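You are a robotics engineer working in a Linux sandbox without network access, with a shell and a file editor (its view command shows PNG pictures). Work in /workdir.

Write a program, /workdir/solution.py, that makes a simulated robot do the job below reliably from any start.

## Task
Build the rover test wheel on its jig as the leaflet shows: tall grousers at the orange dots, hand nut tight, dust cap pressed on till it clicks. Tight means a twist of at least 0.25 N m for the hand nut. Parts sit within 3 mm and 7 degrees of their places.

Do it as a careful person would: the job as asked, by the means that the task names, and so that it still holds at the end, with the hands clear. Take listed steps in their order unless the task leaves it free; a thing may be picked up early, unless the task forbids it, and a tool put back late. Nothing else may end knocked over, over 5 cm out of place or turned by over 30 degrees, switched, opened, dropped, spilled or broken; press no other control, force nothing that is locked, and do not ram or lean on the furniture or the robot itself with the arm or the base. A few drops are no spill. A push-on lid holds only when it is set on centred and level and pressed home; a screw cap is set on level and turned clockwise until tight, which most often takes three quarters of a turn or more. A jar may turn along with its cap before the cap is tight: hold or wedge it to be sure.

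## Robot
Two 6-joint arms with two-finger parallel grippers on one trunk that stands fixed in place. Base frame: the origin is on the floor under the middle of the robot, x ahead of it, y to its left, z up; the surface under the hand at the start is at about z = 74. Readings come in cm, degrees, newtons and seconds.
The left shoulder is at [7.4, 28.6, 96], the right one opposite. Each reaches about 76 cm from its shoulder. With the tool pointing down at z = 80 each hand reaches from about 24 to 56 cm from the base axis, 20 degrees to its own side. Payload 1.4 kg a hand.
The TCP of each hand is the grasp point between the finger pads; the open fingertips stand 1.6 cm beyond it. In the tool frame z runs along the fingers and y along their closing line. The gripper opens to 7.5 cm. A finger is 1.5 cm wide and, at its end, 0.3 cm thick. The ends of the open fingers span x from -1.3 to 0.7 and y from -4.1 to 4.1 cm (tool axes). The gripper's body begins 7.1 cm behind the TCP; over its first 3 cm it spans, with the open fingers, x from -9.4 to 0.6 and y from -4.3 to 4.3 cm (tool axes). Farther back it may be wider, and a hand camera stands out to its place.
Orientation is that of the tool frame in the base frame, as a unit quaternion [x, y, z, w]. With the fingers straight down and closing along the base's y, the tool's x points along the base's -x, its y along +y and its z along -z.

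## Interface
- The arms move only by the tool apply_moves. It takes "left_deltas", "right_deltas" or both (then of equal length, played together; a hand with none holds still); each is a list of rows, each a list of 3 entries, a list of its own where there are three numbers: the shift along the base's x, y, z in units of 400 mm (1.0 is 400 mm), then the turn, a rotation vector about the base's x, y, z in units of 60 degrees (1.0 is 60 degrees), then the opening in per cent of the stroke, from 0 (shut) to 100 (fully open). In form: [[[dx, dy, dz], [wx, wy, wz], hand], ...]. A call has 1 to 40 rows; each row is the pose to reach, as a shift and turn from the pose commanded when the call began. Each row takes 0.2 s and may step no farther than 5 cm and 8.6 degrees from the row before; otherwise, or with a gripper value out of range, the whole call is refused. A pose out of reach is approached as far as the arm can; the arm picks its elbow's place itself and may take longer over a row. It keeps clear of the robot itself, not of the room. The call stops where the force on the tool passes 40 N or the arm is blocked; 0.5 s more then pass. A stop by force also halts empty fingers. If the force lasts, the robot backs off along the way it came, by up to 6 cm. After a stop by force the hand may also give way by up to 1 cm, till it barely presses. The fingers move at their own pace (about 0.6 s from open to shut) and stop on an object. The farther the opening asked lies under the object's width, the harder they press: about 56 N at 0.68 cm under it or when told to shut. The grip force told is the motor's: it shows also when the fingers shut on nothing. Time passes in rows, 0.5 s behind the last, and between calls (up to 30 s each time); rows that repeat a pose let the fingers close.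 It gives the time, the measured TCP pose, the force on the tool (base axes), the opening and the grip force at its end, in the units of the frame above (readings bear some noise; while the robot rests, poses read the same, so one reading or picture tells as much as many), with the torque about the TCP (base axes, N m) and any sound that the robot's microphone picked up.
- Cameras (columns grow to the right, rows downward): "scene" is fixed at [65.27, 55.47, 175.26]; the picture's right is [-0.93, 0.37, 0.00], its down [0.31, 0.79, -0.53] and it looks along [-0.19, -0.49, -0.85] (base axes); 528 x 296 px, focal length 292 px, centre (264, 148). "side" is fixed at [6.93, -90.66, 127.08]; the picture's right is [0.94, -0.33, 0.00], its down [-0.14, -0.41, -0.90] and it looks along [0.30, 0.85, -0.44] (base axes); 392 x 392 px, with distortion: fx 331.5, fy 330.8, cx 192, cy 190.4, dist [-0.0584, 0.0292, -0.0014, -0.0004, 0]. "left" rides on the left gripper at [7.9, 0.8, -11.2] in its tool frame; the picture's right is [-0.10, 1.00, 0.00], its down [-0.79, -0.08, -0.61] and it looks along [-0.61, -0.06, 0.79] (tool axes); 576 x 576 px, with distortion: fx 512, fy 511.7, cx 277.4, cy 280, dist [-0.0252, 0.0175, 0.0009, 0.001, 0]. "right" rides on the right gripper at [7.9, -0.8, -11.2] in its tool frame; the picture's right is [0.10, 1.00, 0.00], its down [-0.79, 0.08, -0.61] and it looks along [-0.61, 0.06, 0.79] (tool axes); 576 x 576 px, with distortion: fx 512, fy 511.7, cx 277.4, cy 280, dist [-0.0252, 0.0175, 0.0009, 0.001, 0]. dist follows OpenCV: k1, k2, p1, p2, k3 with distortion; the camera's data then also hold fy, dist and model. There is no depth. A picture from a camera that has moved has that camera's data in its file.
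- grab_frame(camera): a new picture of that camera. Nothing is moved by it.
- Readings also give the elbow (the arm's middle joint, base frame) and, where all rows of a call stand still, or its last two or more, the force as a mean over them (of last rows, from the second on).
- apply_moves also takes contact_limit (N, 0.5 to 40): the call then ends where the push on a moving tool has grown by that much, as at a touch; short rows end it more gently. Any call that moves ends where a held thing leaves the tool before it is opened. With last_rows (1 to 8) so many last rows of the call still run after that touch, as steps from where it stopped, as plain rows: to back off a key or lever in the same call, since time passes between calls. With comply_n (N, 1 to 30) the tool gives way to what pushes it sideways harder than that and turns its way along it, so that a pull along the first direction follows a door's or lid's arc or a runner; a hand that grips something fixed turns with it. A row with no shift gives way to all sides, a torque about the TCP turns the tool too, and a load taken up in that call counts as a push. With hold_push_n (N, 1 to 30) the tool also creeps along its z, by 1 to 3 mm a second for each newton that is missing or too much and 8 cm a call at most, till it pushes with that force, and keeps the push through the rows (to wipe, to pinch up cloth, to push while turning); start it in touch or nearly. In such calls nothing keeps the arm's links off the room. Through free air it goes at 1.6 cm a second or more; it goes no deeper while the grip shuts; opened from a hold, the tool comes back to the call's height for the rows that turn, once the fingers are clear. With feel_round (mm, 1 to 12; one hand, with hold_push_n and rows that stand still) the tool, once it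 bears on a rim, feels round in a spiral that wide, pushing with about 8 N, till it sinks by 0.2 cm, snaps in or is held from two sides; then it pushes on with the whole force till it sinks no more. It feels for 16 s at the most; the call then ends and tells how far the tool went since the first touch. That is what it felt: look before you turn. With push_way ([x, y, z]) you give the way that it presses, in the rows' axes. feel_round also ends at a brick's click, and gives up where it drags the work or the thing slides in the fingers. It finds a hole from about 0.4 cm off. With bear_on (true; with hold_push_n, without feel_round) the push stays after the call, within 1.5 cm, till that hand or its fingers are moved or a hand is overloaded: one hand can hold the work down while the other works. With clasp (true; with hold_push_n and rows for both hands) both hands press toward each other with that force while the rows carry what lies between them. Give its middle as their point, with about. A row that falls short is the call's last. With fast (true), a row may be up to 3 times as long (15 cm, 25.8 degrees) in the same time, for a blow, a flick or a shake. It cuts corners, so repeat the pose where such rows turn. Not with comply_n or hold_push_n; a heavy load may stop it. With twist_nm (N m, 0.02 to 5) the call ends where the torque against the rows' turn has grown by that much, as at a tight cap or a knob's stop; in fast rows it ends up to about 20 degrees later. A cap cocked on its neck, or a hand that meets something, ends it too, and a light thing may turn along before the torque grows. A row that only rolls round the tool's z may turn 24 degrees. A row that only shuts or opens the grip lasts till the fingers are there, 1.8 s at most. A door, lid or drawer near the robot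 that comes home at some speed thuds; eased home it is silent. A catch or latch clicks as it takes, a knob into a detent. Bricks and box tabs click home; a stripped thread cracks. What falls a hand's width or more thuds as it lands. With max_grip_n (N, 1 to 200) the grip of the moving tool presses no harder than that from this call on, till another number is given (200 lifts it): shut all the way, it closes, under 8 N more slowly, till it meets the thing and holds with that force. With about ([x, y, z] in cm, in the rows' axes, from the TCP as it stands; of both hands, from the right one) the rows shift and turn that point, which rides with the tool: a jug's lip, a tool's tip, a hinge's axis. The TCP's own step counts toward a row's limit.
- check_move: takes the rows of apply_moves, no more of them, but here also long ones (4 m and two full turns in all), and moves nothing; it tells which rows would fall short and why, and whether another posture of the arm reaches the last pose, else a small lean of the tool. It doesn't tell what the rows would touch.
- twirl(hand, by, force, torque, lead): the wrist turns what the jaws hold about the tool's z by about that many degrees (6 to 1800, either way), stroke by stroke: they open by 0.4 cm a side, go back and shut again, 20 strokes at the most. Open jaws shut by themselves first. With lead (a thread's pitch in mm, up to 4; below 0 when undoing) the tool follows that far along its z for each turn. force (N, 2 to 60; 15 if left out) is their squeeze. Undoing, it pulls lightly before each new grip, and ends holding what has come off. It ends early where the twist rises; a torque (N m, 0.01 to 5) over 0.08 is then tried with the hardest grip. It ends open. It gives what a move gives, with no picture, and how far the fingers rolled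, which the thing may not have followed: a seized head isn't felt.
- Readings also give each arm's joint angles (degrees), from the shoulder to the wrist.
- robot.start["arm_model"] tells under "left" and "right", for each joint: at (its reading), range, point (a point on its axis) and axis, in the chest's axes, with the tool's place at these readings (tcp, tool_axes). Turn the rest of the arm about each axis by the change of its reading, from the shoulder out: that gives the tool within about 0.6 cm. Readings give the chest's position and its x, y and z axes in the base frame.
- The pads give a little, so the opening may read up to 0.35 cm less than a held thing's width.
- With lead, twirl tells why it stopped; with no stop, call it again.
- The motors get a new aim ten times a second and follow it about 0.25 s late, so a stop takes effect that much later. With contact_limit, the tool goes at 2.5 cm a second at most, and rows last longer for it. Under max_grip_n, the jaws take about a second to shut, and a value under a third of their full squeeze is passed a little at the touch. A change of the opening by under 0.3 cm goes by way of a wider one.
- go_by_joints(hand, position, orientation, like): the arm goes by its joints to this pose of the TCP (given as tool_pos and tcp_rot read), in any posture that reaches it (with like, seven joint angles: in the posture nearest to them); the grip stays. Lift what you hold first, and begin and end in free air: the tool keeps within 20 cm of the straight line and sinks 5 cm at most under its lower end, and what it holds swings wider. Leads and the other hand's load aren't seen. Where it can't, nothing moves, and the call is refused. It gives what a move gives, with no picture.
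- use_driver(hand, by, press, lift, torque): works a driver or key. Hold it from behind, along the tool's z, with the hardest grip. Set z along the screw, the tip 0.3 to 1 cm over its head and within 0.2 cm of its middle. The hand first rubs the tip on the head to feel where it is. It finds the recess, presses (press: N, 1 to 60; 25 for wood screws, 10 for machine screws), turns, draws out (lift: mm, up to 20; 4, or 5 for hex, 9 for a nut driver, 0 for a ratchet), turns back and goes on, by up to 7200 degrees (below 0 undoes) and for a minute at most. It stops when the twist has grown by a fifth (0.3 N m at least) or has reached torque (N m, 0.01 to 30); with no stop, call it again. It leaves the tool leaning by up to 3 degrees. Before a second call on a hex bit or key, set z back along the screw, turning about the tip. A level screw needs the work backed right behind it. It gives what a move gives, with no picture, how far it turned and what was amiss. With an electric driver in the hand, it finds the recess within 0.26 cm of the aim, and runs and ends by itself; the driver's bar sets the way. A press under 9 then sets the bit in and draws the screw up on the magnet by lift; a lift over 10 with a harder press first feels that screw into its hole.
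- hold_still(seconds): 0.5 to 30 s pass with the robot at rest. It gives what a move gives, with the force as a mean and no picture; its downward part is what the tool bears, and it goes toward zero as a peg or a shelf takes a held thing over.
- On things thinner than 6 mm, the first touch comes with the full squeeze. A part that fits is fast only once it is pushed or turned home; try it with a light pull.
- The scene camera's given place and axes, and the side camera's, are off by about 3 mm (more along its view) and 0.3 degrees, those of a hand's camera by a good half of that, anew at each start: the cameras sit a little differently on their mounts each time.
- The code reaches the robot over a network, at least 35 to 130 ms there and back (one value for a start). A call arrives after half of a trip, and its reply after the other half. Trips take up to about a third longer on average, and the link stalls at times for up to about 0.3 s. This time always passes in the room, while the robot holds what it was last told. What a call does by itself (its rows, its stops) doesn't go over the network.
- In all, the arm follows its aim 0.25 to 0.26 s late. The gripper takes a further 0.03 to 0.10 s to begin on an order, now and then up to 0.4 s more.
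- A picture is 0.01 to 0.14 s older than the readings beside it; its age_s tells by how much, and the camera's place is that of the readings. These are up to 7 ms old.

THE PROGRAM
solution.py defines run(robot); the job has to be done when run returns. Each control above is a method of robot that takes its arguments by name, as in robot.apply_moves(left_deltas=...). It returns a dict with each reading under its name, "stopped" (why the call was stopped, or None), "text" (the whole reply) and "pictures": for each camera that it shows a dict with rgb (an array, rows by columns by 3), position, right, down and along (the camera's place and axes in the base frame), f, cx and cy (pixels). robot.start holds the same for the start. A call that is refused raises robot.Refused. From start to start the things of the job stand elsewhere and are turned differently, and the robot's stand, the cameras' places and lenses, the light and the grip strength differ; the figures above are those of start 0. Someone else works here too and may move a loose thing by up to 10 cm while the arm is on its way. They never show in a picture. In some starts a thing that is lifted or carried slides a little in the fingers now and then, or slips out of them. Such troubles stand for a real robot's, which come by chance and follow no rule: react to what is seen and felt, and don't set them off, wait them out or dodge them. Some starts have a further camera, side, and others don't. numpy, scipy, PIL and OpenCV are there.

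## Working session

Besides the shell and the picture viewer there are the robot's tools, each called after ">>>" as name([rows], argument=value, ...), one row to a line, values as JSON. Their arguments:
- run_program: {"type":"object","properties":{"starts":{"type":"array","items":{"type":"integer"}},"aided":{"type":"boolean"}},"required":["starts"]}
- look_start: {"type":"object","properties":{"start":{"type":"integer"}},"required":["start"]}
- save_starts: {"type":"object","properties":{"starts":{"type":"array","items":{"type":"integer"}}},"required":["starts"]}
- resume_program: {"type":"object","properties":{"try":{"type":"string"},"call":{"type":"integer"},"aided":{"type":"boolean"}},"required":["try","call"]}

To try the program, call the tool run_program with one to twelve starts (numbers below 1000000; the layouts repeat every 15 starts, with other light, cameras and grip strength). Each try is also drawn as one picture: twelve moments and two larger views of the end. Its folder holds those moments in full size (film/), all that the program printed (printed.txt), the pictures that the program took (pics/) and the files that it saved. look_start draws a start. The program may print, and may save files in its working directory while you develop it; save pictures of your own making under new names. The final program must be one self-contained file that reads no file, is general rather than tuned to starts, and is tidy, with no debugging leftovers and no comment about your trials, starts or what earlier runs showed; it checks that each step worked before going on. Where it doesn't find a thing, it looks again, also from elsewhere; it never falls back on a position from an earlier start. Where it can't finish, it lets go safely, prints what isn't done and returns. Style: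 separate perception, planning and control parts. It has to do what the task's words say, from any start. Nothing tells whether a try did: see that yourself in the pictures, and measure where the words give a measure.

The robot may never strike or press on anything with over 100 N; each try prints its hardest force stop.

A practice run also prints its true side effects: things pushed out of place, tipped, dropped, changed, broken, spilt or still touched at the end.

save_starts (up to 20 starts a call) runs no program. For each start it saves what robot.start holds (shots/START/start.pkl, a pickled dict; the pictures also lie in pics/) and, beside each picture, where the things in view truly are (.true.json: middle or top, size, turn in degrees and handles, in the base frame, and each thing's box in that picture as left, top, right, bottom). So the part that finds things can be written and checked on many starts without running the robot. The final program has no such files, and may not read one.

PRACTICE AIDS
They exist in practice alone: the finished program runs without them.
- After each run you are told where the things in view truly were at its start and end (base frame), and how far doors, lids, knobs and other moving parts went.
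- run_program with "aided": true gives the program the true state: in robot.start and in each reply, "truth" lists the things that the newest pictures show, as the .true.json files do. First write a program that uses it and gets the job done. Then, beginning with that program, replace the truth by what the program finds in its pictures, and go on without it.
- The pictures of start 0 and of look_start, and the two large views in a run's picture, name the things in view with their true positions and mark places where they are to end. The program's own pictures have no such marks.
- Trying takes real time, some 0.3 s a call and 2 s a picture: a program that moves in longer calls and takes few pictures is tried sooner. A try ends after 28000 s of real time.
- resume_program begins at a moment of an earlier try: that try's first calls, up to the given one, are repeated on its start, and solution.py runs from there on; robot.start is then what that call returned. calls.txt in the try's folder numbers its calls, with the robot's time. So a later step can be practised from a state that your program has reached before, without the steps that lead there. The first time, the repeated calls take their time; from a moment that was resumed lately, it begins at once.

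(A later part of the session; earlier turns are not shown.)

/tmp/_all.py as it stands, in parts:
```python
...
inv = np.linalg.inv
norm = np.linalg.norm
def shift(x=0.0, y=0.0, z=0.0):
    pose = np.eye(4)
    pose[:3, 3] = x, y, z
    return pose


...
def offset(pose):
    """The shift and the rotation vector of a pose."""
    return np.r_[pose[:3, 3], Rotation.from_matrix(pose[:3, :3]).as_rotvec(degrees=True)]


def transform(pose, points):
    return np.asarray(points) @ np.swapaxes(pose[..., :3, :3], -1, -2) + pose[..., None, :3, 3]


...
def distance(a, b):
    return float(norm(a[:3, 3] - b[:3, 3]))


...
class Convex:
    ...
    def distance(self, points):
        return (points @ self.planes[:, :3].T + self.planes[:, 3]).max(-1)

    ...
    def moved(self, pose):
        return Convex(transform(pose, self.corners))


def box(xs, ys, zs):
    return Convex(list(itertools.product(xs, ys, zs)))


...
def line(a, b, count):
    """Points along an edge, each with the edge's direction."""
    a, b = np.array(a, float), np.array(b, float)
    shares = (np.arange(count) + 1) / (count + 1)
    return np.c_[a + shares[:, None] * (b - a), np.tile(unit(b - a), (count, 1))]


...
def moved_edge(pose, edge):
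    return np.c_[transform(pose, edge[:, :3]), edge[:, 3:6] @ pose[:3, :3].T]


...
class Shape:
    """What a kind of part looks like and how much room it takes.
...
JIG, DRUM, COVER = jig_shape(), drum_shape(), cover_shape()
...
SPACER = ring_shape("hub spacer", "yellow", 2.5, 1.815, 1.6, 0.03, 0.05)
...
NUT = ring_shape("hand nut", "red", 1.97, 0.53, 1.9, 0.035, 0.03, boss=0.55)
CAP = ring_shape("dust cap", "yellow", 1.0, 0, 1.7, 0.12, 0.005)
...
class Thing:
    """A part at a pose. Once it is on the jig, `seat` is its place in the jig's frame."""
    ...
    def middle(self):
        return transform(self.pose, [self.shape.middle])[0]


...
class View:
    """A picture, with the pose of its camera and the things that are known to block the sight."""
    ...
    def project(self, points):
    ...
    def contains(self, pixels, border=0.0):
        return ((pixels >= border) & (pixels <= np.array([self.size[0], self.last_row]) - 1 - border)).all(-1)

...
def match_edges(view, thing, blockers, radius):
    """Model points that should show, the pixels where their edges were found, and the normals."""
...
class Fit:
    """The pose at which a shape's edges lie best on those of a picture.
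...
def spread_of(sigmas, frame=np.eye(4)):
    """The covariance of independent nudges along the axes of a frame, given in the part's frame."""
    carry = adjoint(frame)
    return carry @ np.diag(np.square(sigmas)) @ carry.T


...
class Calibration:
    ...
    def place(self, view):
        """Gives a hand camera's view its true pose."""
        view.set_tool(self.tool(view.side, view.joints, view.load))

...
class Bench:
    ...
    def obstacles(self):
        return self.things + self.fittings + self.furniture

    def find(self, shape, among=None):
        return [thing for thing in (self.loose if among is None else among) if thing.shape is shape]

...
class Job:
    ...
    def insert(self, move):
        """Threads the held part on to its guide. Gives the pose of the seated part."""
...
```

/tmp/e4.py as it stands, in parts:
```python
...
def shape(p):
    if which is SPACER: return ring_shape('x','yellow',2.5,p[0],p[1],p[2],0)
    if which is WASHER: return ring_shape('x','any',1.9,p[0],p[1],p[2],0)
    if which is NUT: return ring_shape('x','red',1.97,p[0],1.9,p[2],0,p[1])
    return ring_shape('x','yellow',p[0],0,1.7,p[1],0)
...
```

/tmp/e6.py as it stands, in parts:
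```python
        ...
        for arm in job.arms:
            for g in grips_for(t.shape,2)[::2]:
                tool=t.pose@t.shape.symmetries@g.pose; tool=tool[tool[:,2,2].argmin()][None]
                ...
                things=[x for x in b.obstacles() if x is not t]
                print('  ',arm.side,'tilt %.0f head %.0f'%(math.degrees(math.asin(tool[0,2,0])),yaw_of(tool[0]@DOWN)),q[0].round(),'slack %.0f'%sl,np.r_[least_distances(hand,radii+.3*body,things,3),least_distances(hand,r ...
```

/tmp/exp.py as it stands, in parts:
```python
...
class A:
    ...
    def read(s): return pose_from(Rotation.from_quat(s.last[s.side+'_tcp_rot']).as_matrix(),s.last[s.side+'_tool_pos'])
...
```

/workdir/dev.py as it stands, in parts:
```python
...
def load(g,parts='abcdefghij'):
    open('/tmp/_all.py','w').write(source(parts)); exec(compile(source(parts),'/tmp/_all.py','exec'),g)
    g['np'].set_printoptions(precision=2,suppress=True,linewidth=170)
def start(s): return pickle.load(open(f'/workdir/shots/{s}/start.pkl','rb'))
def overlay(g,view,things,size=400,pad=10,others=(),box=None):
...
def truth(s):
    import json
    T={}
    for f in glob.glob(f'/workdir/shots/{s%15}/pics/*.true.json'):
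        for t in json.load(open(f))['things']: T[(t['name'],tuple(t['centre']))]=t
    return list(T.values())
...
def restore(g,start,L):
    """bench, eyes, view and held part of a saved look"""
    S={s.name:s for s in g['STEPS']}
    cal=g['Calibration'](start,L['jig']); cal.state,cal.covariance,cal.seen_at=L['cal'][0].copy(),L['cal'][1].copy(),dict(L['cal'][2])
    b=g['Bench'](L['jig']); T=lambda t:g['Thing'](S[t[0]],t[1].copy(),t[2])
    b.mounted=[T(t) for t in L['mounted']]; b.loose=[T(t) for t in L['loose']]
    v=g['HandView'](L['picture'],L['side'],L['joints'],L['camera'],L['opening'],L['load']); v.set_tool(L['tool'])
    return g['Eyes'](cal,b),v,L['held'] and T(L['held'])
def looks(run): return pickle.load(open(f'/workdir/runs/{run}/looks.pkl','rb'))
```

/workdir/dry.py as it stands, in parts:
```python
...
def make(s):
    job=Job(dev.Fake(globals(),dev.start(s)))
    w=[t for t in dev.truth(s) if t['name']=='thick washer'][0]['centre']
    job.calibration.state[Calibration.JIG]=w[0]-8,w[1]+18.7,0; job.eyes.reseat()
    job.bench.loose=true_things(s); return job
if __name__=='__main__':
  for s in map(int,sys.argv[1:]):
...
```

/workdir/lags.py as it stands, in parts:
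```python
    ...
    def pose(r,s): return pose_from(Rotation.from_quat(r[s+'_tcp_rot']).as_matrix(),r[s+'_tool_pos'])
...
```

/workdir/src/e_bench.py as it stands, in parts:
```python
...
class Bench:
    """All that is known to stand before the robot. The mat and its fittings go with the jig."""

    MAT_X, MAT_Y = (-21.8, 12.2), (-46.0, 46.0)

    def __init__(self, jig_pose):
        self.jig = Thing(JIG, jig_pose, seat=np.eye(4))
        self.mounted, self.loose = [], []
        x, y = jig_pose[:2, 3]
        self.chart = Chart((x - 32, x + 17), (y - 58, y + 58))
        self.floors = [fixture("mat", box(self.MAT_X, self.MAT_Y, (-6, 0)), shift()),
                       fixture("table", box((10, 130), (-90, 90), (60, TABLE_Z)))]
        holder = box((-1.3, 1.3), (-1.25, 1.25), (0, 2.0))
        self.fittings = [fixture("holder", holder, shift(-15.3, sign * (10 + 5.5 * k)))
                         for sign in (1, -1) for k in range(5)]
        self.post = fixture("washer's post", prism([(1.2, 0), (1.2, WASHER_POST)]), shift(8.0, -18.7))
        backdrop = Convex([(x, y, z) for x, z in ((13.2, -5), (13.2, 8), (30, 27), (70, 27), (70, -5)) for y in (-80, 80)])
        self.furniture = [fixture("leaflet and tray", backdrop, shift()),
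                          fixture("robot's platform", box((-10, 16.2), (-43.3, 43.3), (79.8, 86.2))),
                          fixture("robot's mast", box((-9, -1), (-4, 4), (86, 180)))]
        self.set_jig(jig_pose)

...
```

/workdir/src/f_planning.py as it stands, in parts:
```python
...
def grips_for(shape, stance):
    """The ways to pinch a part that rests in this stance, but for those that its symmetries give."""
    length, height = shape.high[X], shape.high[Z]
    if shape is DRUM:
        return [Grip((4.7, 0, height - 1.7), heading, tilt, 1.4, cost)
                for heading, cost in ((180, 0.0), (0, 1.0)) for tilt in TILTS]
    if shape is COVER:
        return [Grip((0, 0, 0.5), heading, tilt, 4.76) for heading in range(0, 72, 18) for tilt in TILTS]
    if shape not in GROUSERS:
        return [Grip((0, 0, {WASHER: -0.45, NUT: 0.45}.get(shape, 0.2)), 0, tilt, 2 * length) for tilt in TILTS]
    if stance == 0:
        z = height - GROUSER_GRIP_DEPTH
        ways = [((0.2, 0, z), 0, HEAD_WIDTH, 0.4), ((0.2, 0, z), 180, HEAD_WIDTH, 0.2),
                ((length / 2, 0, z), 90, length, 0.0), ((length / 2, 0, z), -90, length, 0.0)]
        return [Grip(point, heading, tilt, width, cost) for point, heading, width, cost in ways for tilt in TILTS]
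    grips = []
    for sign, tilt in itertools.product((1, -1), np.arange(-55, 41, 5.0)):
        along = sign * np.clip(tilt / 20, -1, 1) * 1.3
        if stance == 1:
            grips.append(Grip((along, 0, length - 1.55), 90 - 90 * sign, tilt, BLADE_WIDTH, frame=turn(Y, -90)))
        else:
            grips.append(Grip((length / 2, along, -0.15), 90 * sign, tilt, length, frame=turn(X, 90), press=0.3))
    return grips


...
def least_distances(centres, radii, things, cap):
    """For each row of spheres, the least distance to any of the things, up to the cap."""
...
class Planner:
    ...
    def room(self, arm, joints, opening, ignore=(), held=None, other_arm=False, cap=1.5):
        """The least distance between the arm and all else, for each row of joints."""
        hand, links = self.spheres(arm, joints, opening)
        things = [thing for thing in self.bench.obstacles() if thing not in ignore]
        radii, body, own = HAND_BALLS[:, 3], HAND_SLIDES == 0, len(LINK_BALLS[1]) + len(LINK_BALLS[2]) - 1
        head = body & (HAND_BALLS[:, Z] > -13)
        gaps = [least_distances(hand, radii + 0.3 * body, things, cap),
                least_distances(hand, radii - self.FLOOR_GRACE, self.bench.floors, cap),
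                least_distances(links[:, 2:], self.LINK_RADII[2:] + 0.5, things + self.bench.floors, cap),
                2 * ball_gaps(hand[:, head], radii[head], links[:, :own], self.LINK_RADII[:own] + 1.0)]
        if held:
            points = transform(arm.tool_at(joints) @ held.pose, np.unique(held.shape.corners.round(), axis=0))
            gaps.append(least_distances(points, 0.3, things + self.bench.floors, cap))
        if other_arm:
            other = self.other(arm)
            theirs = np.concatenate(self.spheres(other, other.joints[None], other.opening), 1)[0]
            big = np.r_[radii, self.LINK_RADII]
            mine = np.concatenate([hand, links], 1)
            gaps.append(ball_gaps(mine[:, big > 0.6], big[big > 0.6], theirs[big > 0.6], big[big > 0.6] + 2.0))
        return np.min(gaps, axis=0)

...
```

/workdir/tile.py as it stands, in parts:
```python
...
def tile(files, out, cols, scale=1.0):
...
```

View /workdir/v/a.png

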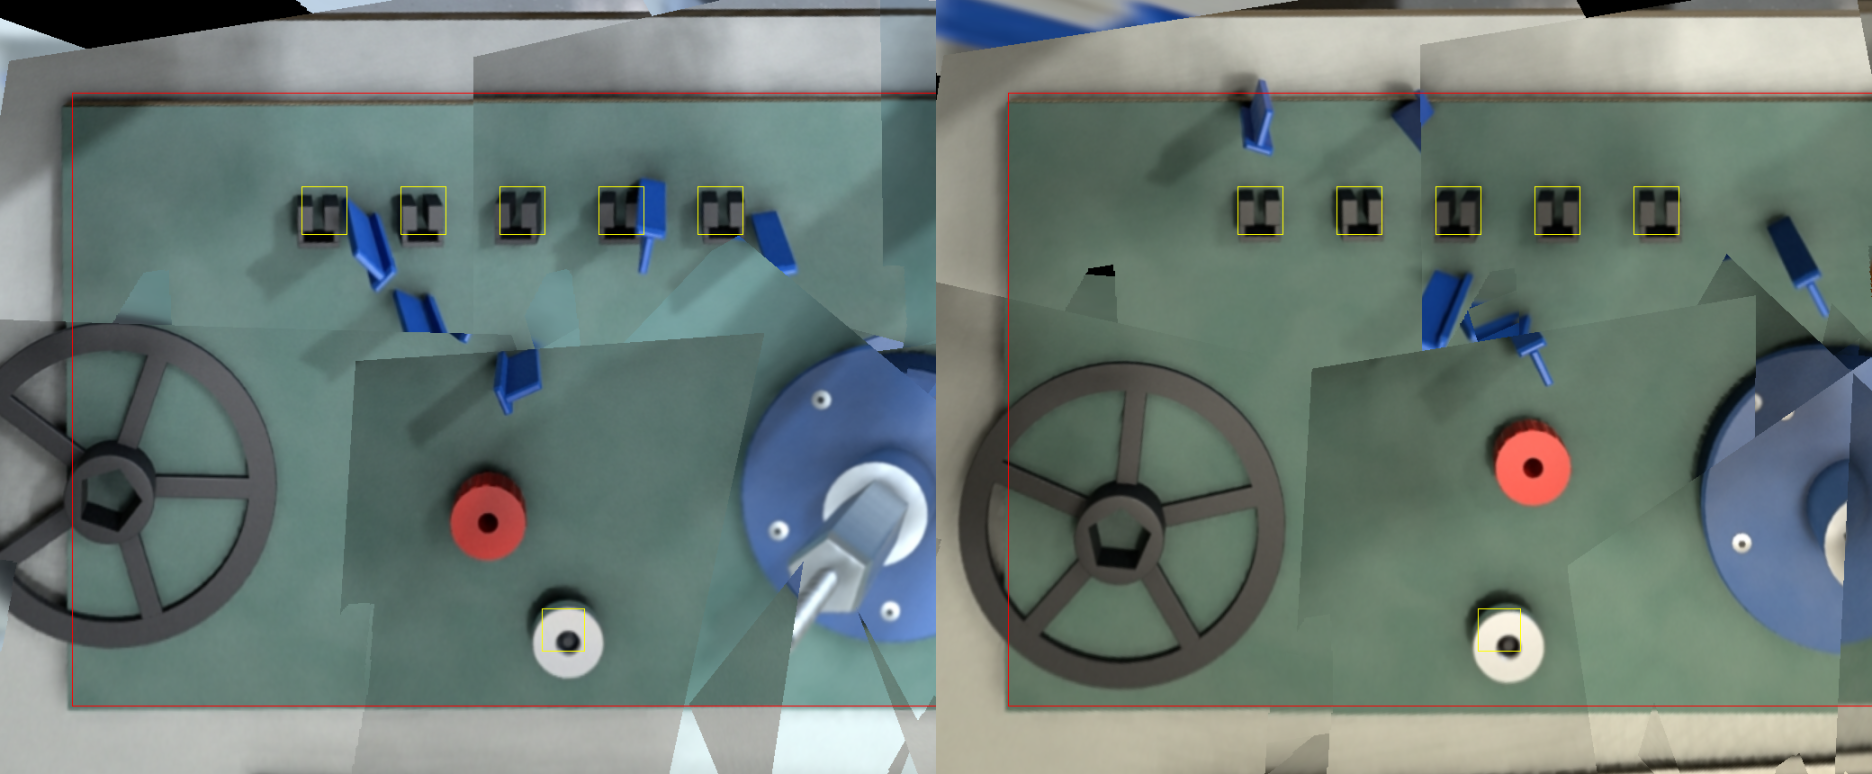

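```bash
cd /workdir; python - <<'EOF'
p='src/e_bench.py'; s=open(p).read()
s=s.replace("(-21.8, 12.2), (-46.0, 46.0)","(-21.5, 12.5), (-46.0, 46.0)").replace("shift(-15.3, sign","shift(-15.0, sign").replace("shift(8.0, -18.7)","shift(7.5, -18.5)")
open(p,'w').write(s)
p='src/f_planning.py'; s=open(p).read()
s=s.replace('''    for sign, tilt in itertools.product((1, -1), np.arange(-55, 41, 5.0)):
        along = sign * np.clip(tilt / 20, -1, 1) * 1.3
''','''    for sign, tilt, along in itertools.product((1, -1), np.arange(-55, 41, 5.0), (-1.5, 0.0, 1.5)):
''')
s=s.replace('''                least_distances(hand, radii - self.FLOOR_GRACE, self.bench.floors, cap),''',
'''                least_distances(hand + self.FLOOR_GRACE[:, None] * (0, 0, 1), radii, self.bench.floors, cap),''')
open(p,'w').write(s)
s=open('dry.py').read().replace("w[0]-8,w[1]+18.7","w[0]-7.5,w[1]+18.5"); open('dry.py','w').write(s)
EOF
(python dry.py 1 3 5 7 > /tmp/o1 2>&1 &  python dry.py 8 9 10 13 12 >/tmp/o2 2>&1; wait); cat /tmp/o1 /tmp/o2 | sed 's/.hsp.*dr:[^ ]*//; s/.wco.*//'; sed -i 's/grips_for(t.shape,2)\[::2\]/grips_for(t.shape,2)/; s/least_distances(hand,radii-P.FLOOR_GRACE,b.floors,3)/least_distances(hand+P.FLOOR_GRACE[:,None]*(0,0,1),radii,b.floors,3)/' /tmp/e6.py; python /tmp/e6.py | python -c "
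import sys,re
for l in sys.stdin:
    v=re.findall(r'\[([^\]]*)\]',l)
    if not l.startswith('  ') or min(map(float,v[-1].split()))>-.3: print(l,end='')"
```

```text
1 [55.5  8.2] 4s  Ltgr:0.7/-15 Ltgr:1.1/-23 Ltgr:1.1/-15 Ltgr:1.6/-53 Ltgr:1.9/-45 Lsgr:0.9/-30 Lsgr:1.0/-15 Lsgr:1.0/-15 Lsgr:1.2/-53 Rsgr*:1.2/-19 Rsgr*:1.5/-60 Rsgr:1.0/-53 
3 [45.5 -6.8] 8s  Rtgr:0.5/-23 Ltgr:0.7/-15 Rtgr:0.8/-15 Rtgr:1.0/-23 Ltgr:1.1/-15 Rsgr:0.8/-15 Rsgr:1.0/-0 Rsgr:1.0/-15 Rsgr*:1.9/14 Rsgr*:1.9/14 Lsgr*:1.3/55 Lsgr:0.9/-23 Rsgr*:1.2/-24 Rsgr*:2.0/40 Lsgr:0.7/-30 
5 [50.5 -1.8] 3s  Ltgr:0.5/-23 Ltgr:0.8/-15 Rtgr:0.8/-15 Ltgr:1.0/-23 Ltgr*:1.7/-65 Rtgr:1.8/-38 Rsgr:0.7/-30 Lsgr:0.9/-38 Lsgr:0.9/-38 Rsgr:1.0/-15 Rsgr:1.3/-30 
7 [50.5  8.2] 4s  Ltgr:0.7/-23 Ltgr:0.7/-15 Rtgr:0.9/-38 Ltgr:1.1/-15 Ltgr:1.5/-30 Rsgr:0.7/-23 Rsgr:0.8/-23 Lsgr:1.1/-30 Lsgr:1.3/-53 Lsgr*:1.4/-14 Lsgr*:1.3/50 Rsgr:0.9/-45 
8 [45.5 -1.8] 6s  Rtgr:0.5/-23 Ltgr:0.6/-23 Ltgr:0.8/-8 Ltgr:1.2/7 Rtgr*:1.6/15 Rtgr*:1.4/50 Rtgr:1.2/-30 Rsgr:0.7/-23 Rsgr:0.9/-15 Rsgr:1.1/-0 Rsgr:1.2/-23 Rsgr:2.3/-30 
9 [50.5  8.2] 4s  Ltgr:0.7/-23 Ltgr:1.1/-30 Ltgr:1.1/-30 Ltgr:1.2/-15 Ltgr:1.5/-38 Rsgr:0.8/-23 Lsgr:0.9/-23 Lsgr:0.9/-15 Lsgr:1.1/-30 Rsgr*:1.6/5 Rsgr*:1.5/-60 Rsgr:0.9/-45 
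10 [50.5 -6.8] 3s  Rtgr:0.4/-23 Ltgr:0.7/-23 Ltgr:1.0/-30 Ltgr:1.0/-30 Rtgr:1.4/-30 Rsgr:0.7/-23 Rsgr:0.9/-23 Rsgr:0.9/-15 Lsgr:1.0/-53 Rsgr*:1.6/45 Rsgr:0.8/-30 
13 [50.5 -1.8] 3s  Ltgr:0.5/-23 Ltgr:0.8/-23 Ltgr:1.0/-23 Rtgr:1.3/-38 Ltgr:1.8/-45 Rsgr:0.7/-30 Rsgr:0.8/-15 Rsgr:1.2/-8 Rsgr:1.3/-38 Rsgr*:1.5/-60 Lsgr:1.3/-15 
12 [50.5  3.2] 5s FAIL no grip brings a hub spacer to its place Lwdr:0.3/-23 Ltgr:0.5/-23 Rtgr:0.6/-23 Ltgr:0.8/-15 Ltgr:1.3/-0 Ltgr:1.3/-38 Lsgr:0.8/-30 Lsgr:0.9/-23 Lsgr:1.0/-15 Rsgr:1.5/-38 Rsgr*:0.9/-0 Lsgr:0.8/-30 
3 [ 20.7  -18.    74.48] axis [-1.   -0.02  0.  ] blade [ 0.02 -0.96 -0.27] mat edge 23.7
   right tilt 10 head 4 [20. 20. 57. 18. 18. 17.] slack 28 [0.05 0.51 3.   8.18]
   right tilt 10 head 4 [19. 22. 53. 20. 18. 15.] slack 32 [0.05 0.51 3.   9.71]
   right tilt 10 head 4 [18. 24. 50. 22. 18. 14.] slack 35 [ 0.05  0.19  3.   11.5 ]
   right tilt 14 head 5 [19. 24. 52. 24. 20. 14.] slack 33 [0.56 0.51 3.   8.61]
   right tilt 14 head 5 [18. 26. 48. 26. 19. 13.] slack 37 [-0.11  0.51  3.   10.41]
   right tilt 14 head 5 [17. 28. 45. 28. 19. 12.] slack 40 [-0.11  0.12  3.   12.43]
   right tilt 19 head 7 [19. 29. 47. 29. 21. 12.] slack 38 [-0.12  0.51  3.    9.54]
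3 [ 20.7  -28.9   74.48] axis [-0.69 -0.72  0.  ] blade [ 0.69 -0.67 -0.27] mat edge 23.7
   right tilt 5 head 47 [  5.  21.  53.  30.   9. -43.] slack 32 [-0.13  0.41  3.   14.16]
   right tilt 5 head 47 [  7.  23.  50.  31.   9. -41.] slack 35 [ 0.3  -0.15  3.   14.78]
   right tilt 10 head 49 [  5.  23.  52.  33.   5. -43.] slack 33 [ 0.28  0.51  3.   13.73]
   right tilt 10 head 49 [  7.  25.  49.  34.   6. -41.] slack 36 [ 0.49  0.27  3.   14.29]
   right tilt 10 head 49 [ 10.  26.  46.  35.   7. -39.] slack 39 [ 0.51 -0.24  3.   15.13]
   right tilt 14 head 50 [  8.  27.  49.  36.   3. -41.] slack 36 [ 0.34  0.51  3.   13.94]
   right tilt 14 head 50 [ 10.  28.  46.  37.   4. -39.] slack 39 [-0.11  0.12  3.   14.74]
   right tilt 19 head 52 [ 10.  31.  45.  39.   0. -39.] slack 40 [-0.12  0.45  3.   14.45]
   right tilt 19 head 52 [ 12.  32.  42.  41.   1. -37.] slack 43 [-0.14 -0.05  3.   15.48]
7 [26.2   1.8  74.48] axis [ 0.75 -0.66  0.  ] blade [ 0.63  0.73 -0.27] mat edge 28.7
   left tilt -47 head -23 [-50.  30.  65. -57.  -3. -18.] slack 20 [ 0.3   0.06  3.   15.96]
   left tilt -24 head -34 [-46.  27.  41.  -6. -12. -12.] slack 44 [-0.01 -0.01  3.   18.96]
   left tilt -19 head -35 [-46.  29.  36.   3. -13. -10.] slack 49 [ 0.73 -0.1   3.   19.02]
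   left tilt -14 head -37 [-46.  32.  30.  11. -14.  -9.] slack 55 [ 1.54 -0.14  3.   18.95]
   left tilt -14 head -37 [-46.  29.  34.   9. -14.  -9.] slack 51 [ 0.4   0.41  3.   18.94]
   left tilt -10 head -38 [-46.  35.  23.  19. -15.  -8.] slack 62 [ 1.51 -0.09  3.   18.76]
   left tilt -10 head -38 [-46.  32.  28.  17. -15.  -8.] slack 57 [ 1.26  0.26  3.   18.78]
   left tilt -10 head -38 [-46.  30.  32.  15. -15.  -8.] slack 53 [ 0.13  0.54  3.   18.8 ]
   left tilt -5 head -40 [-45.  38.  17.  27. -16.  -6.] slack 61 [ 1.17 -0.04  3.   18.47]
   left tilt -5 head -40 [-46.  36.  21.  25. -15.  -6.] slack 63 [ 2.15  0.15  3.   18.52]
   left tilt -5 head -40 [-46.  34.  26.  23. -15.  -6.] slack 59 [ 1.03  0.53  3.   18.56]
   left tilt -0 head -41 [-45.  42.  10.  35. -16.  -5.] slack 53 [ 0.83 -0.07  3.   18.08]
   left tilt -0 head -41 [-46.  40.  15.  33. -16.  -5.] slack 55 [ 1.64  0.15  3.   18.16]
   left tilt -0 head -41 [-46.  38.  19.  31. -16.  -5.] slack 57 [ 1.64  0.51  3.   18.24]
   left tilt 5 head -42 [-45.  47.   3.  44. -16.  -3.] slack 44 [ 0.53 -0.15  3.   17.57]
   left tilt 5 head -42 [-46.  44.   8.  41. -16.  -3.] slack 47 [ 1.1   0.13  3.   17.7 ]
   left tilt 5 head -42 [-46.  42.  13.  39. -16.  -4.] slack 49 [ 1.1   0.52  3.   17.81]
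   left tilt 10 head -44 [-46.  51.  -5.  52. -17.  -2.] slack 36 [ 0.24 -0.24  3.   16.96]
   left tilt 10 head -44 [-46.  49.   1.  49. -17.  -2.] slack 39 [ 0.51  0.12  3.   17.14]
   left tilt 10 head -44 [-46.  46.   6.  46. -17.  -2.] slack 42 [ 0.51  0.51  3.   17.3 ]
   left tilt 14 head -45 [-46.  53.  -7.  57. -17.  -1.] slack 31 [-0.11  0.12  3.   16.48]
   left tilt 14 head -45 [-46.  51.  -1.  54. -17.  -1.] slack 34 [ 0.13  0.51  3.   16.69]
   left tilt 19 head -47 [-46.  56.  -9.  62. -17.   1.] slack 26 [-0.2   0.45  3.   15.99]
   right tilt -38 head 126 [ 44.  54.  -8.  64.  39. -96.] slack 22 [ 0.35 -0.24  3.   14.53]
   right tilt -38 head 126 [ 46.  53.  -7.  62.  39. -94.] slack 24 [-0.05  0.25  3.   14.68]
   right tilt -38 head 126 [ 48.  52.  -6.  60.  40. -91.] slack 27 [-0.09  0.56  3.   14.83]
   right tilt -33 head 128 [ 46.  52.  -7.  63.  34. -94.] slack 24 [ 1.13 -0.18  3.   14.99]
   right tilt -33 head 128 [ 48.  52.  -7.  61.  35. -91.] slack 27 [ 1.13  0.33  3.   15.11]
   right tilt -33 head 128 [ 50.  52.  -6.  59.  35. -89.] slack 29 [ 1.13  0.56  3.   15.23]
   right tilt -29 head 130 [ 48.  52.  -7.  62.  30. -91.] slack 26 [ 1.89 -0.14  3.   15.37]
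   right tilt -29 head 130 [ 50.  51.  -7.  60.  30. -89.] slack 28 [ 2.3   0.4   3.   15.47]
   right tilt -29 head 130 [ 52.  51.  -6.  59.  31. -87.] slack 29 [ 2.3   0.56  3.   15.56]
   right tilt -24 head 132 [ 50.  51.  -7.  61.  25. -89.] slack 27 [ 2.21 -0.1   3.   15.68]
   right tilt -24 head 132 [ 52.  51.  -7.  60.  26. -87.] slack 28 [ 3.    0.46  3.   15.76]
   right tilt -24 head 132 [ 54.  51.  -7.  59.  26. -85.] slack 29 [ 3.    0.56  3.   15.83]
   right tilt -19 head 133 [ 52.  51.  -7.  61.  21. -87.] slack 27 [ 2.52 -0.08  3.   15.93]
   right tilt -19 head 133 [ 54.  51.  -7.  60.  21. -85.] slack 28 [ 3.    0.51  3.   15.98]
   right tilt -19 head 133 [ 56.  51.  -7.  59.  22. -83.] slack 29 [ 3.    0.55  3.   16.03]
   right tilt -14 head 135 [ 54.  51.  -8.  61.  16. -85.] slack 27 [ 2.78 -0.06  3.   16.11]
   right tilt -14 head 135 [ 56.  51.  -8.  60.  17. -83.] slack 28 [ 3.    0.54  3.   16.14]
   right tilt -14 head 135 [ 58.  51.  -8.  60.  17. -81.] slack 28 [ 3.    0.54  3.   16.17]
   right tilt -10 head 136 [ 56.  51.  -8.  61.  12. -83.] slack 27 [ 3.   -0.11  3.   16.23]
   right tilt -10 head 136 [ 58.  52.  -9.  61.  12. -81.] slack 27 [ 3.    0.54  3.   16.24]
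   right tilt -10 head 136 [ 60.  52. -10.  61.  13. -79.] slack 27 [ 2.49  0.54  3.   16.24]
   right tilt -5 head 138 [ 58.  52.  -9.  61.   7. -81.] slack 27 [ 3.   -0.15  3.   16.29]
   right tilt -5 head 138 [ 60.  52. -10.  61.   8. -79.] slack 27 [ 2.92  0.53  3.   16.27]
   right tilt -5 head 138 [ 62.  53. -11.  62.   8. -77.] slack 26 [ 1.79  0.53  3.   16.24]
   right tilt -0 head 139 [ 60.  53. -10.  62.   3. -79.] slack 26 [ 3.   -0.19  3.   16.28]
   right tilt -0 head 139 [ 62.  54. -11.  62.   4. -77.] slack 26 [ 2.16  0.51  3.   16.24]
   right tilt -0 head 139 [ 64.  54. -12.  63.   4. -75.] slack 25 [ 1.03  0.51  3.   16.19]
   right tilt 5 head 140 [ 62.  54. -11.  63.  -1. -77.] slack 25 [ 2.58 -0.24  3.   16.19]
   right tilt 5 head 140 [ 64.  55. -12.  64.  -1. -75.] slack 24 [ 1.45  0.52  3.   16.12]
   right tilt 5 head 140 [ 66.  56. -14.  65.  -0. -74.] slack 23 [ 0.32  0.52  3.   16.04]
   right tilt 10 head 142 [ 64.  56. -12.  64.  -6. -75.] slack 24 [ 1.91 -0.29  3.   16.04]
   right tilt 10 head 142 [ 66.  57. -14.  65.  -5. -74.] slack 23 [ 0.78  0.51  3.   15.94]
   right tilt 14 head 143 [ 66.  57. -14.  66. -10. -73.] slack 22 [ 1.28 -0.22  3.   15.82]
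   right tilt 14 head 143 [ 68.  58. -16.  67.  -9. -72.] slack 21 [ 0.14  0.51  3.   15.7 ]
   right tilt 19 head 145 [ 68.  59. -16.  67. -14. -71.] slack 21 [ 0.69 -0.14  3.   15.54]
   right tilt 24 head 146 [ 69.  62. -18.  69. -18. -69.] slack 19 [ 0.16 -0.14  2.84 15.2 ]
   right tilt -47 head -23 [ 69.  64. -23.  83. -42. 115.] slack 3 [ 0.3   0.06  3.   12.19]
   right tilt -24 head -34 [ 59.  54. -12.  68. -22. 101.] slack 17 [-0.01 -0.01  3.   15.15]
   right tilt -19 head -35 [ 57.  53. -10.  66. -18.  98.] slack 20 [ 0.73 -0.1   3.   15.53]
   right tilt -14 head -37 [ 55.  52.  -9.  64. -13.  96.] slack 22 [ 1.54 -0.14  3.   15.85]
   right tilt -14 head -37 [ 57.  52. -10.  65. -13.  98.] slack 20 [ 0.4   0.41  3.   15.77]
   right tilt -10 head -38 [53. 51. -8. 63. -9. 94.] slack 24 [ 1.51 -0.09  3.   16.09]
   right tilt -10 head -38 [55. 52. -9. 63. -8. 96.] slack 22 [ 1.26  0.26  3.   16.04]
   right tilt -10 head -38 [ 57.  52. -10.  64.  -8.  98.] slack 20 [ 0.13  0.54  3.   15.99]
   right tilt -5 head -40 [51. 51. -7. 62. -4. 92.] slack 26 [ 1.17 -0.04  3.   16.27]
   right tilt -5 head -40 [53. 51. -8. 62. -4. 94.] slack 24 [ 2.14  0.15  3.   16.25]
   right tilt -5 head -40 [55. 52. -8. 62. -3. 96.] slack 22 [ 1.03  0.53  3.   16.22]
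   right tilt -0 head -41 [49. 51. -7. 61. -0. 90.] slack 27 [ 0.83 -0.07  3.   16.39]
   right tilt -0 head -41 [51. 51. -7. 61.  1. 92.] slack 26 [ 1.64  0.15  3.   16.39]
   right tilt -0 head -41 [53. 52. -7. 61.  1. 94.] slack 24 [ 1.64  0.51  3.   16.38]
   right tilt 5 head -42 [47. 52. -6. 60.  4. 88.] slack 28 [ 0.53 -0.15  3.   16.42]
   right tilt 5 head -42 [49. 52. -6. 60.  5. 90.] slack 28 [ 1.1   0.13  3.   16.44]
   right tilt 5 head -42 [51. 52. -6. 60.  6. 92.] slack 26 [ 1.1   0.52  3.   16.45]
   right tilt 10 head -44 [45. 52. -6. 60.  9. 86.] slack 28 [ 0.24 -0.24  3.   16.39]
   right tilt 10 head -44 [47. 52. -6. 59.  9. 88.] slack 29 [ 0.51  0.12  3.   16.43]
   right tilt 10 head -44 [49. 52. -5. 59. 10. 90.] slack 28 [ 0.51  0.51  3.   16.46]
   right tilt 14 head -45 [45. 53. -5. 59. 14. 86.] slack 29 [-0.11  0.12  3.   16.35]
   right tilt 14 head -45 [47. 53. -5. 58. 15. 88.] slack 30 [ 0.13  0.51  3.   16.41]
   right tilt 19 head -47 [45. 54. -5. 58. 19. 86.] slack 30 [-0.2   0.45  3.   16.29]
```

```bash
cd /workdir; cat > /tmp/e8.py <<'EOF'
import sys; sys.path.insert(0,'/workdir')
exec(open('/workdir/dry.py').read().split("if __name__")[0])
for s in range(15):
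    job=make(s); P=job.planner; b=job.bench; out=[]
    for sh in (SPACER,CAP,NUT):
        t=b.find(sh)[0]
        near=sorted((round(float(o.shape.distance(transform(inv(o.pose),[t.middle]))[0]-sh.high[X]),1),o.shape.name[:6]) for o in b.obstacles() if o is not t)[:3]
        out.append(f'{sh.name[:5]} {t.middle[:2]} '+' '.join(f'{n}{d}' for d,n in near))
    print(s,' | '.join(out))
EOF
python /tmp/e8.py
```

```text
0 hub s [29.5 -0.6] holder5.1 tall g5.2 jig5.5 | dust  [38.  11.7] tall g3.2 holder5.2 holder5.2 | hand  [ 41.3 -20.1] short 3.7 wheel 4.3 holder7.5
1 hub s [65.1 22.5] leafle1.1 jig6.7 dust c10.6 | dust  [51.  22.7] tall g3.7 jig6.2 holder8.2 | hand  [ 56.1 -14.8] washer4.4 wheel 6.1 leafle10.6
2 hub s [62.8  8.4] leafle3.4 jig6.4 dust c10.0 | dust  [52.2 16.7] tall g2.5 wheel 5.0 tall g6.6 | hand  [ 53.4 -24. ] short 3.0 short 4.8 washer5.8
3 hub s [30.5 -3.4] holder2.9 tall g4.8 jig4.9 | dust  [39.9 14.5] tall g3.9 tall g5.4 holder7.1 | hand  [ 37.1 -24. ] holder3.3 holder3.3 holder4.0
4 hub s [53.5 18.9] leafle2.7 dust c7.6 wheel 10.0 | dust  [43.5 14. ] jig6.9 hub sp7.6 tall g8.6 | hand  [ 38.9 -17.5] short 4.7 holder5.1 holder5.1
5 hub s [29.7 35.5] holder2.0 tall g5.8 holder7.1 | dust  [40.9 16.3] tall g1.4 holder3.1 holder3.1 | hand  [ 48.8 -17.6] washer5.7 jig5.9 short 6.8
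6 hub s [30.1 40.7] holder1.8 tall g2.3 wheel 5.0 | dust  [41.1 18. ] tall g4.8 jig6.5 holder8.3 | hand  [ 46.4 -19.5] short 4.0 washer4.0 short 6.2
7 hub s [57.2 24.4] leafle4.0 dust c5.0 wheel 5.5 | dust  [48.9 26.4] tall g4.1 tall g4.6 hub sp5.0 | hand  [ 46.4 -11.9] wheel 5.9 short 6.1 holder7.6
8 hub s [40.3 12.5] jig4.7 dust c5.0 tall g5.3 | dust  [42.8 20.6] wheel 3.5 hub sp5.0 tall g6.0 | hand  [ 38.2 -22.1] holder4.4 holder4.4 holder4.4
9 hub s [57.1 26.5] leafle4.1 wheel 6.8 dust c7.5 | dust  [46.3 28.4] tall g5.2 tall g6.0 wheel 6.8 | hand  [ 51.5 -13.1] washer3.2 wheel 6.0 short 7.3
10 hub s [56.1 19.2] dust c4.8 wheel 4.8 leafle5.1 | dust  [48.7 15.5] tall g3.2 hub sp4.8 tall g6.9 | hand  [ 49.4 -20.7] short 3.4 jig4.0 washer5.9
11 hub s [61.9 19. ] leafle4.3 wheel 5.6 tall g6.5 | dust  [51.5 21.2] tall g2.7 wheel 5.8 hub sp7.1 | hand  [ 54.5 -15.3] washer4.6 jig8.6 wheel 10.0
12 hub s [38.4 22.1] holder-0.9 holder-0.3 tall g1.2 | dust  [48.9 24.2] wheel 3.7 tall g6.3 hub sp7.2 | hand  [ 44.3 -16.8] holder5.5 holder5.5 holder5.5
13 hub s [56.7 12.3] leafle4.5 jig4.9 dust c5.3 | dust  [48.4 15.2] tall g3.3 tall g5.1 hub sp5.3 | hand  [ 49.5 -20.3] short 2.2 wheel 3.5 short 4.0
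14 hub s [51.5 32.1] wheel 3.1 leafle4.7 dust c6.5 | dust  [41.5 31.2] wheel 5.8 tall g5.9 hub sp6.5 | hand  [47.2 -5.3] washer1.9 wheel 3.3 short 3.5
```

```bash
cd /workdir; cat > /tmp/e9.py <<'EOF'
import sys; sys.path.insert(0,'/workdir')
import dev,tile; dev.load(globals())
st=dev.start(12); print([t for t in dev.truth(12) if t['name']=='hub spacer'])
ims=[]
for c,p in st['pictures'].items():
    v=View(p); u=v.project(np.array([[38.4,22.1,75.8]]))[0]; d=norm(v.pose[:3,3]-(38.4,22.1,75.8))
    if v.contains(u): ims.append(dev.overlay(globals(),v,[],size=450,box=(*u,v.focal[0]*7/d)))
# holders seen closely
for run in ('011_start4','011_start0'):
    st,LL=dev.looks(run); n=0
    for L in LL[16:]:
        eyes,v,held=dev.restore(globals(),st,L)
        if held: continue
        f=min(eyes.bench.fittings,key=lambda f:norm(v.project(f.middle[None])[0]-(288,200)))
        u=v.project(f.middle[None])[0]; d=norm(v.pose[:3,3]-f.middle)
        if norm(u-(288,200))<170 and n<3:
            n+=1; h=512*3.2/d; im=dev.overlay(globals(),v,[],size=450,box=(*u,h))
            for p in (v.project(transform(f.pose,f.shape.corners))-u)*225/h+225: cv2.circle(im,tuple(p.astype(int).tolist()),3,(0,255,255),-1)
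            ims.append(im)
tile.tile(ims[:8],'v/a.png',4,1)
EOF
python /tmp/e9.py
```

```text
[{'name': 'hub spacer', 'centre': [38.4, 22.1, 75.8], 'size': [5.0, 5.0, 1.6], 'yaw': 83.0, 'tilt': 0, 'foot_top_z': [75.0, 76.6], 'box': [393, 106, 465, 178]}]
```

View /workdir/v/a.png

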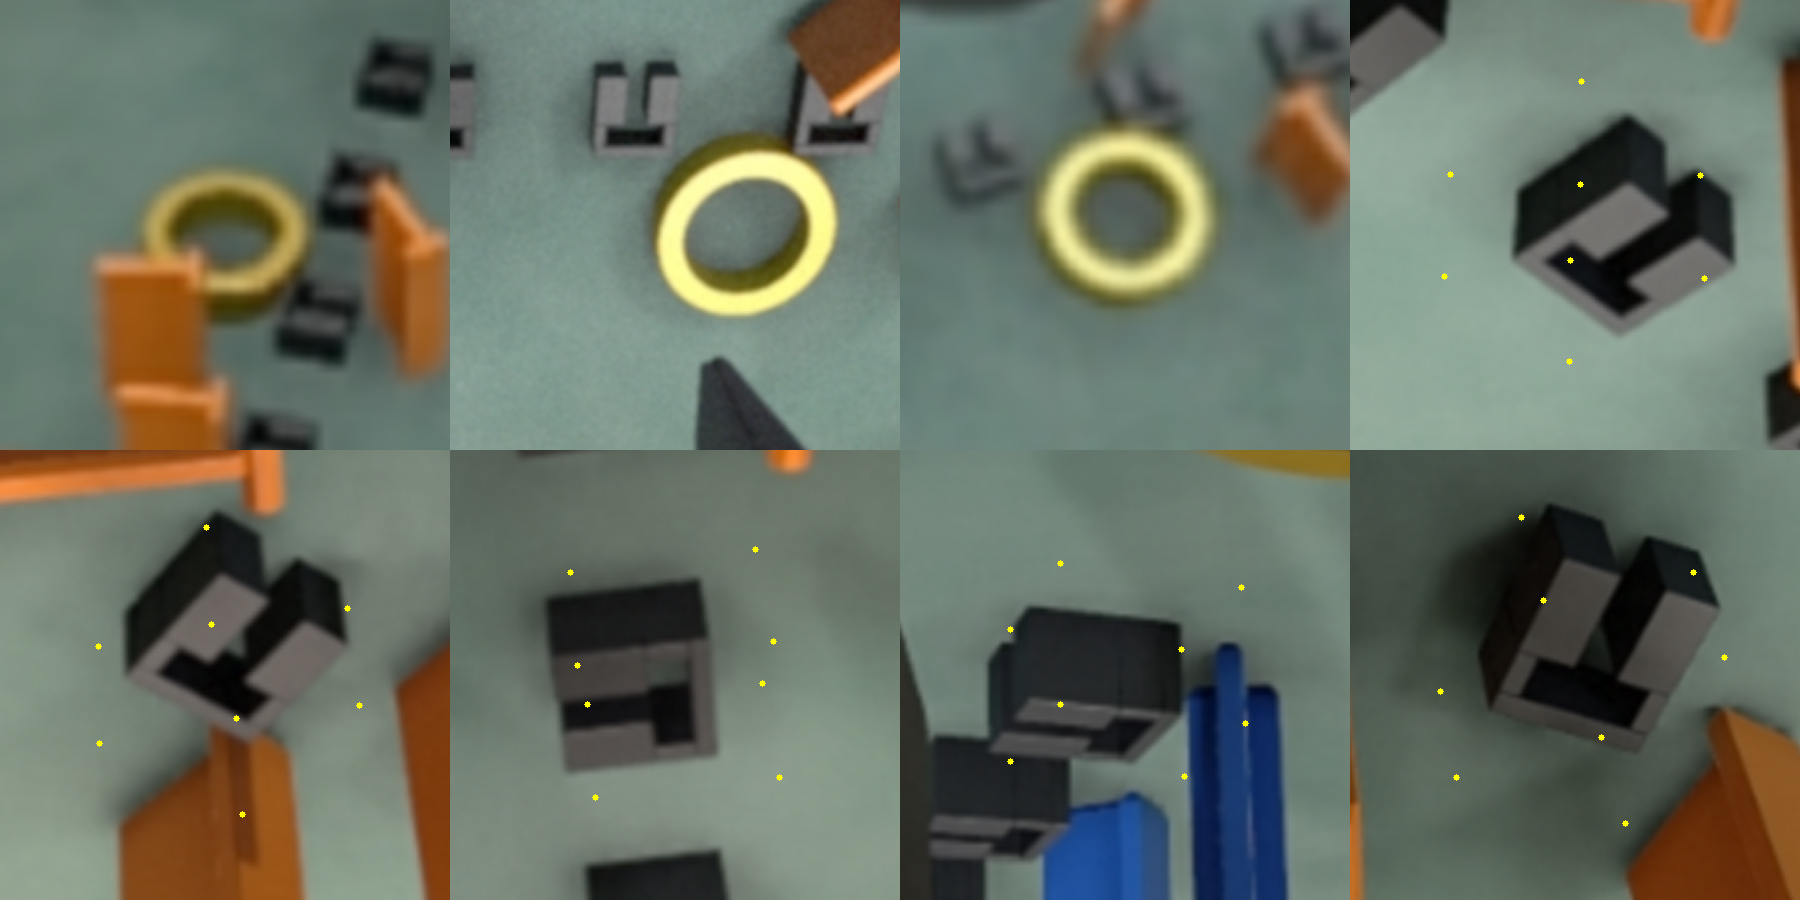

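```bash
cd /workdir; cat > /tmp/e10.py <<'EOF'
import sys; sys.path.insert(0,'/workdir')
import dev,tile; dev.load(globals())
from scipy.optimize import minimize
def rack(p):
    x0,x1,w,h,xa,xb,sw,nw,y0,dy=p
    outline=[(x1,-w),(x1,w),(x0,w),(x0,nw),(xa,nw),(xa,sw),(xb,sw),(xb,-sw),(xa,-sw),(xa,-nw),(x0,-nw),(x0,-w)]
    top=np.vstack([line((*a,h),(*b,h),max(1,round(2.5*math.dist(a,b)))) for a,b in zip(outline,outline[1:]+outline[:1])])
    foot=np.vstack([line((*a,0),(*b,0),4) for a,b in (((x0,-w),(x1,-w)),((x1,w),(x0,w)))]+[line((x0,w,0),(x0,nw,0),2),line((x0,-nw,0),(x0,-w,0),2)])
    places=[shift(y=s*(y0+dy*k)) for s in (1,-1) for k in range(5)]
    return Shape('rack',[box((x0,x1),(-w,w),(0,h)).moved(q) for q in places],[('any',np.vstack([moved_edge(q,np.vstack([top,foot])) for q in places]))])
P0=np.array([-16.55,-14.4,1.1,1.5,-15.3,-14.7,.8,.3,10,5.5])
data=[]
for run in ('011_start2','011_start6','011_start0','011_start4'):
    st,LL=dev.looks(run); last=[L for L in LL if L['k']>=35][0]
    for L in LL[:16]:
        eyes,v,held=dev.restore(globals(),st,dict(L,cal=last['cal'],jig=last['jig'],loose=last['loose'])); eyes.calibration.place(v)
        b=eyes.bench; f=Fit(v,rack(P0),b.jig.pose,spread_of([.5]*3+[.5]*3),b.things,(12,8,5,3,2,2))
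        if f.seen>.2:
            j=Fit(v,JIG,b.jig.pose,spread_of([.3]*3+[.3]*3),[],(8,5,3,2,2))
            if f.support>.4: data.append((v,f.pose,b.things,j.pose if j.seen>.5 and j.support>.6 else None,b.jig.pose))
print(len(data)); data=data[::2]
def fits(sh): return [Fit(v,sh,pose,spread_of([.3]*3+[1]*3),o,(3,2)) for v,pose,o,_,_ in data]
def cost(p):
    p=np.r_[p[0],P0[1],p[1:]]; sh=rack(p); c=[]
    for f,(v,_,o,_,_) in zip(fits(sh),data):
        pts,found,n,sg,seen=match_edges(v,Thing(sh,f.pose),v.hand+o,2)
        e=((v.project(transform(f.pose,pts))-found)*n).sum(1)
        c.append(np.minimum(np.nan_to_num(np.abs(e),nan=1.5),1.5).mean())
    return np.mean(c)
Q=np.delete(P0,1)[:-1]; c=lambda q:cost(np.r_[q,5.5]); print(c(Q))
r=minimize(c,Q,method='Nelder-Mead',options=dict(initial_simplex=np.vstack([Q,Q+np.eye(len(Q))*.08]),maxfev=170))
p=np.r_[r.x[0],P0[1],r.x[1:],5.5]; print(p.round(3).tolist(),r.fun); sh=rack(p); ims=[]
for f,(v,pose,o,j,jp) in zip(fits(sh),data):
    mid=shift(-15.4,10 if v.side=='left' else -10)
    print('%.2f %.2f'%(f.seen,f.support),offset(inv(jp@mid)@f.pose@mid),'' if j is None else offset(inv(j@mid)@f.pose@mid)[:3])
    ims.append(dev.overlay(globals(),v,[Thing(sh,f.pose)],size=900,others=o))
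tile.tile(ims[:2],'v/a.png',2,1)
EOF
time python /tmp/e10.py
```

```text
25
0.34832729366868137
[-16.596, -14.4, 1.103, 1.355, -15.297, -14.724, 0.801, 0.295, 10.113, 5.5] 0.27148783362949785
0.41 0.95 [ 0.03 -0.45  0.24 -0.2   0.73  0.12] [ 0.02 -0.48  0.34]
0.49 0.99 [-0.01  0.01 -0.04 -0.16 -0.4   0.33] 
0.50 0.96 [ 0.15 -0.28  0.01  0.19 -0.83  0.09] [ 0.14 -0.05 -0.07]
0.38 0.84 [-0.27  0.06 -0.19 -0.12  0.08 -0.17] [-0.23  0.17 -0.22]
0.46 0.99 [ 0.17 -0.31  0.25 -0.52 -0.1   0.12] 
0.46 0.98 [ 0.09 -0.28  0.05  0.08 -1.07  0.15] 
0.48 0.91 [-0.33  0.49 -0.31  0.22 -0.3  -0.04] [-0.25  0.42 -0.28]
0.38 0.96 [-0.05 -0.03  0.01 -0.25 -0.4   0.1 ] 
0.49 0.96 [ 0.07 -0.28  0.07 -0.13 -0.48  0.01] [ 0.08 -0.04 -0.08]
0.37 0.88 [-0.13 -0.08 -0.11  0.04  0.11 -0.05] [-0.04 -0.11 -0.  ]
0.45 0.98 [-0.22 -0.22 -0.26 -0.65 -0.32  0.17] 
0.39 0.92 [-0.13 -0.1  -0.1  -0.    0.15  0.14] [-0.06  0.03 -0.01]
0.41 0.98 [-0.31 -0.12  0.01  0.09 -0.43 -0.17] 
real	0m39.417s
user	0m39.327s
sys	0m0.304s
```

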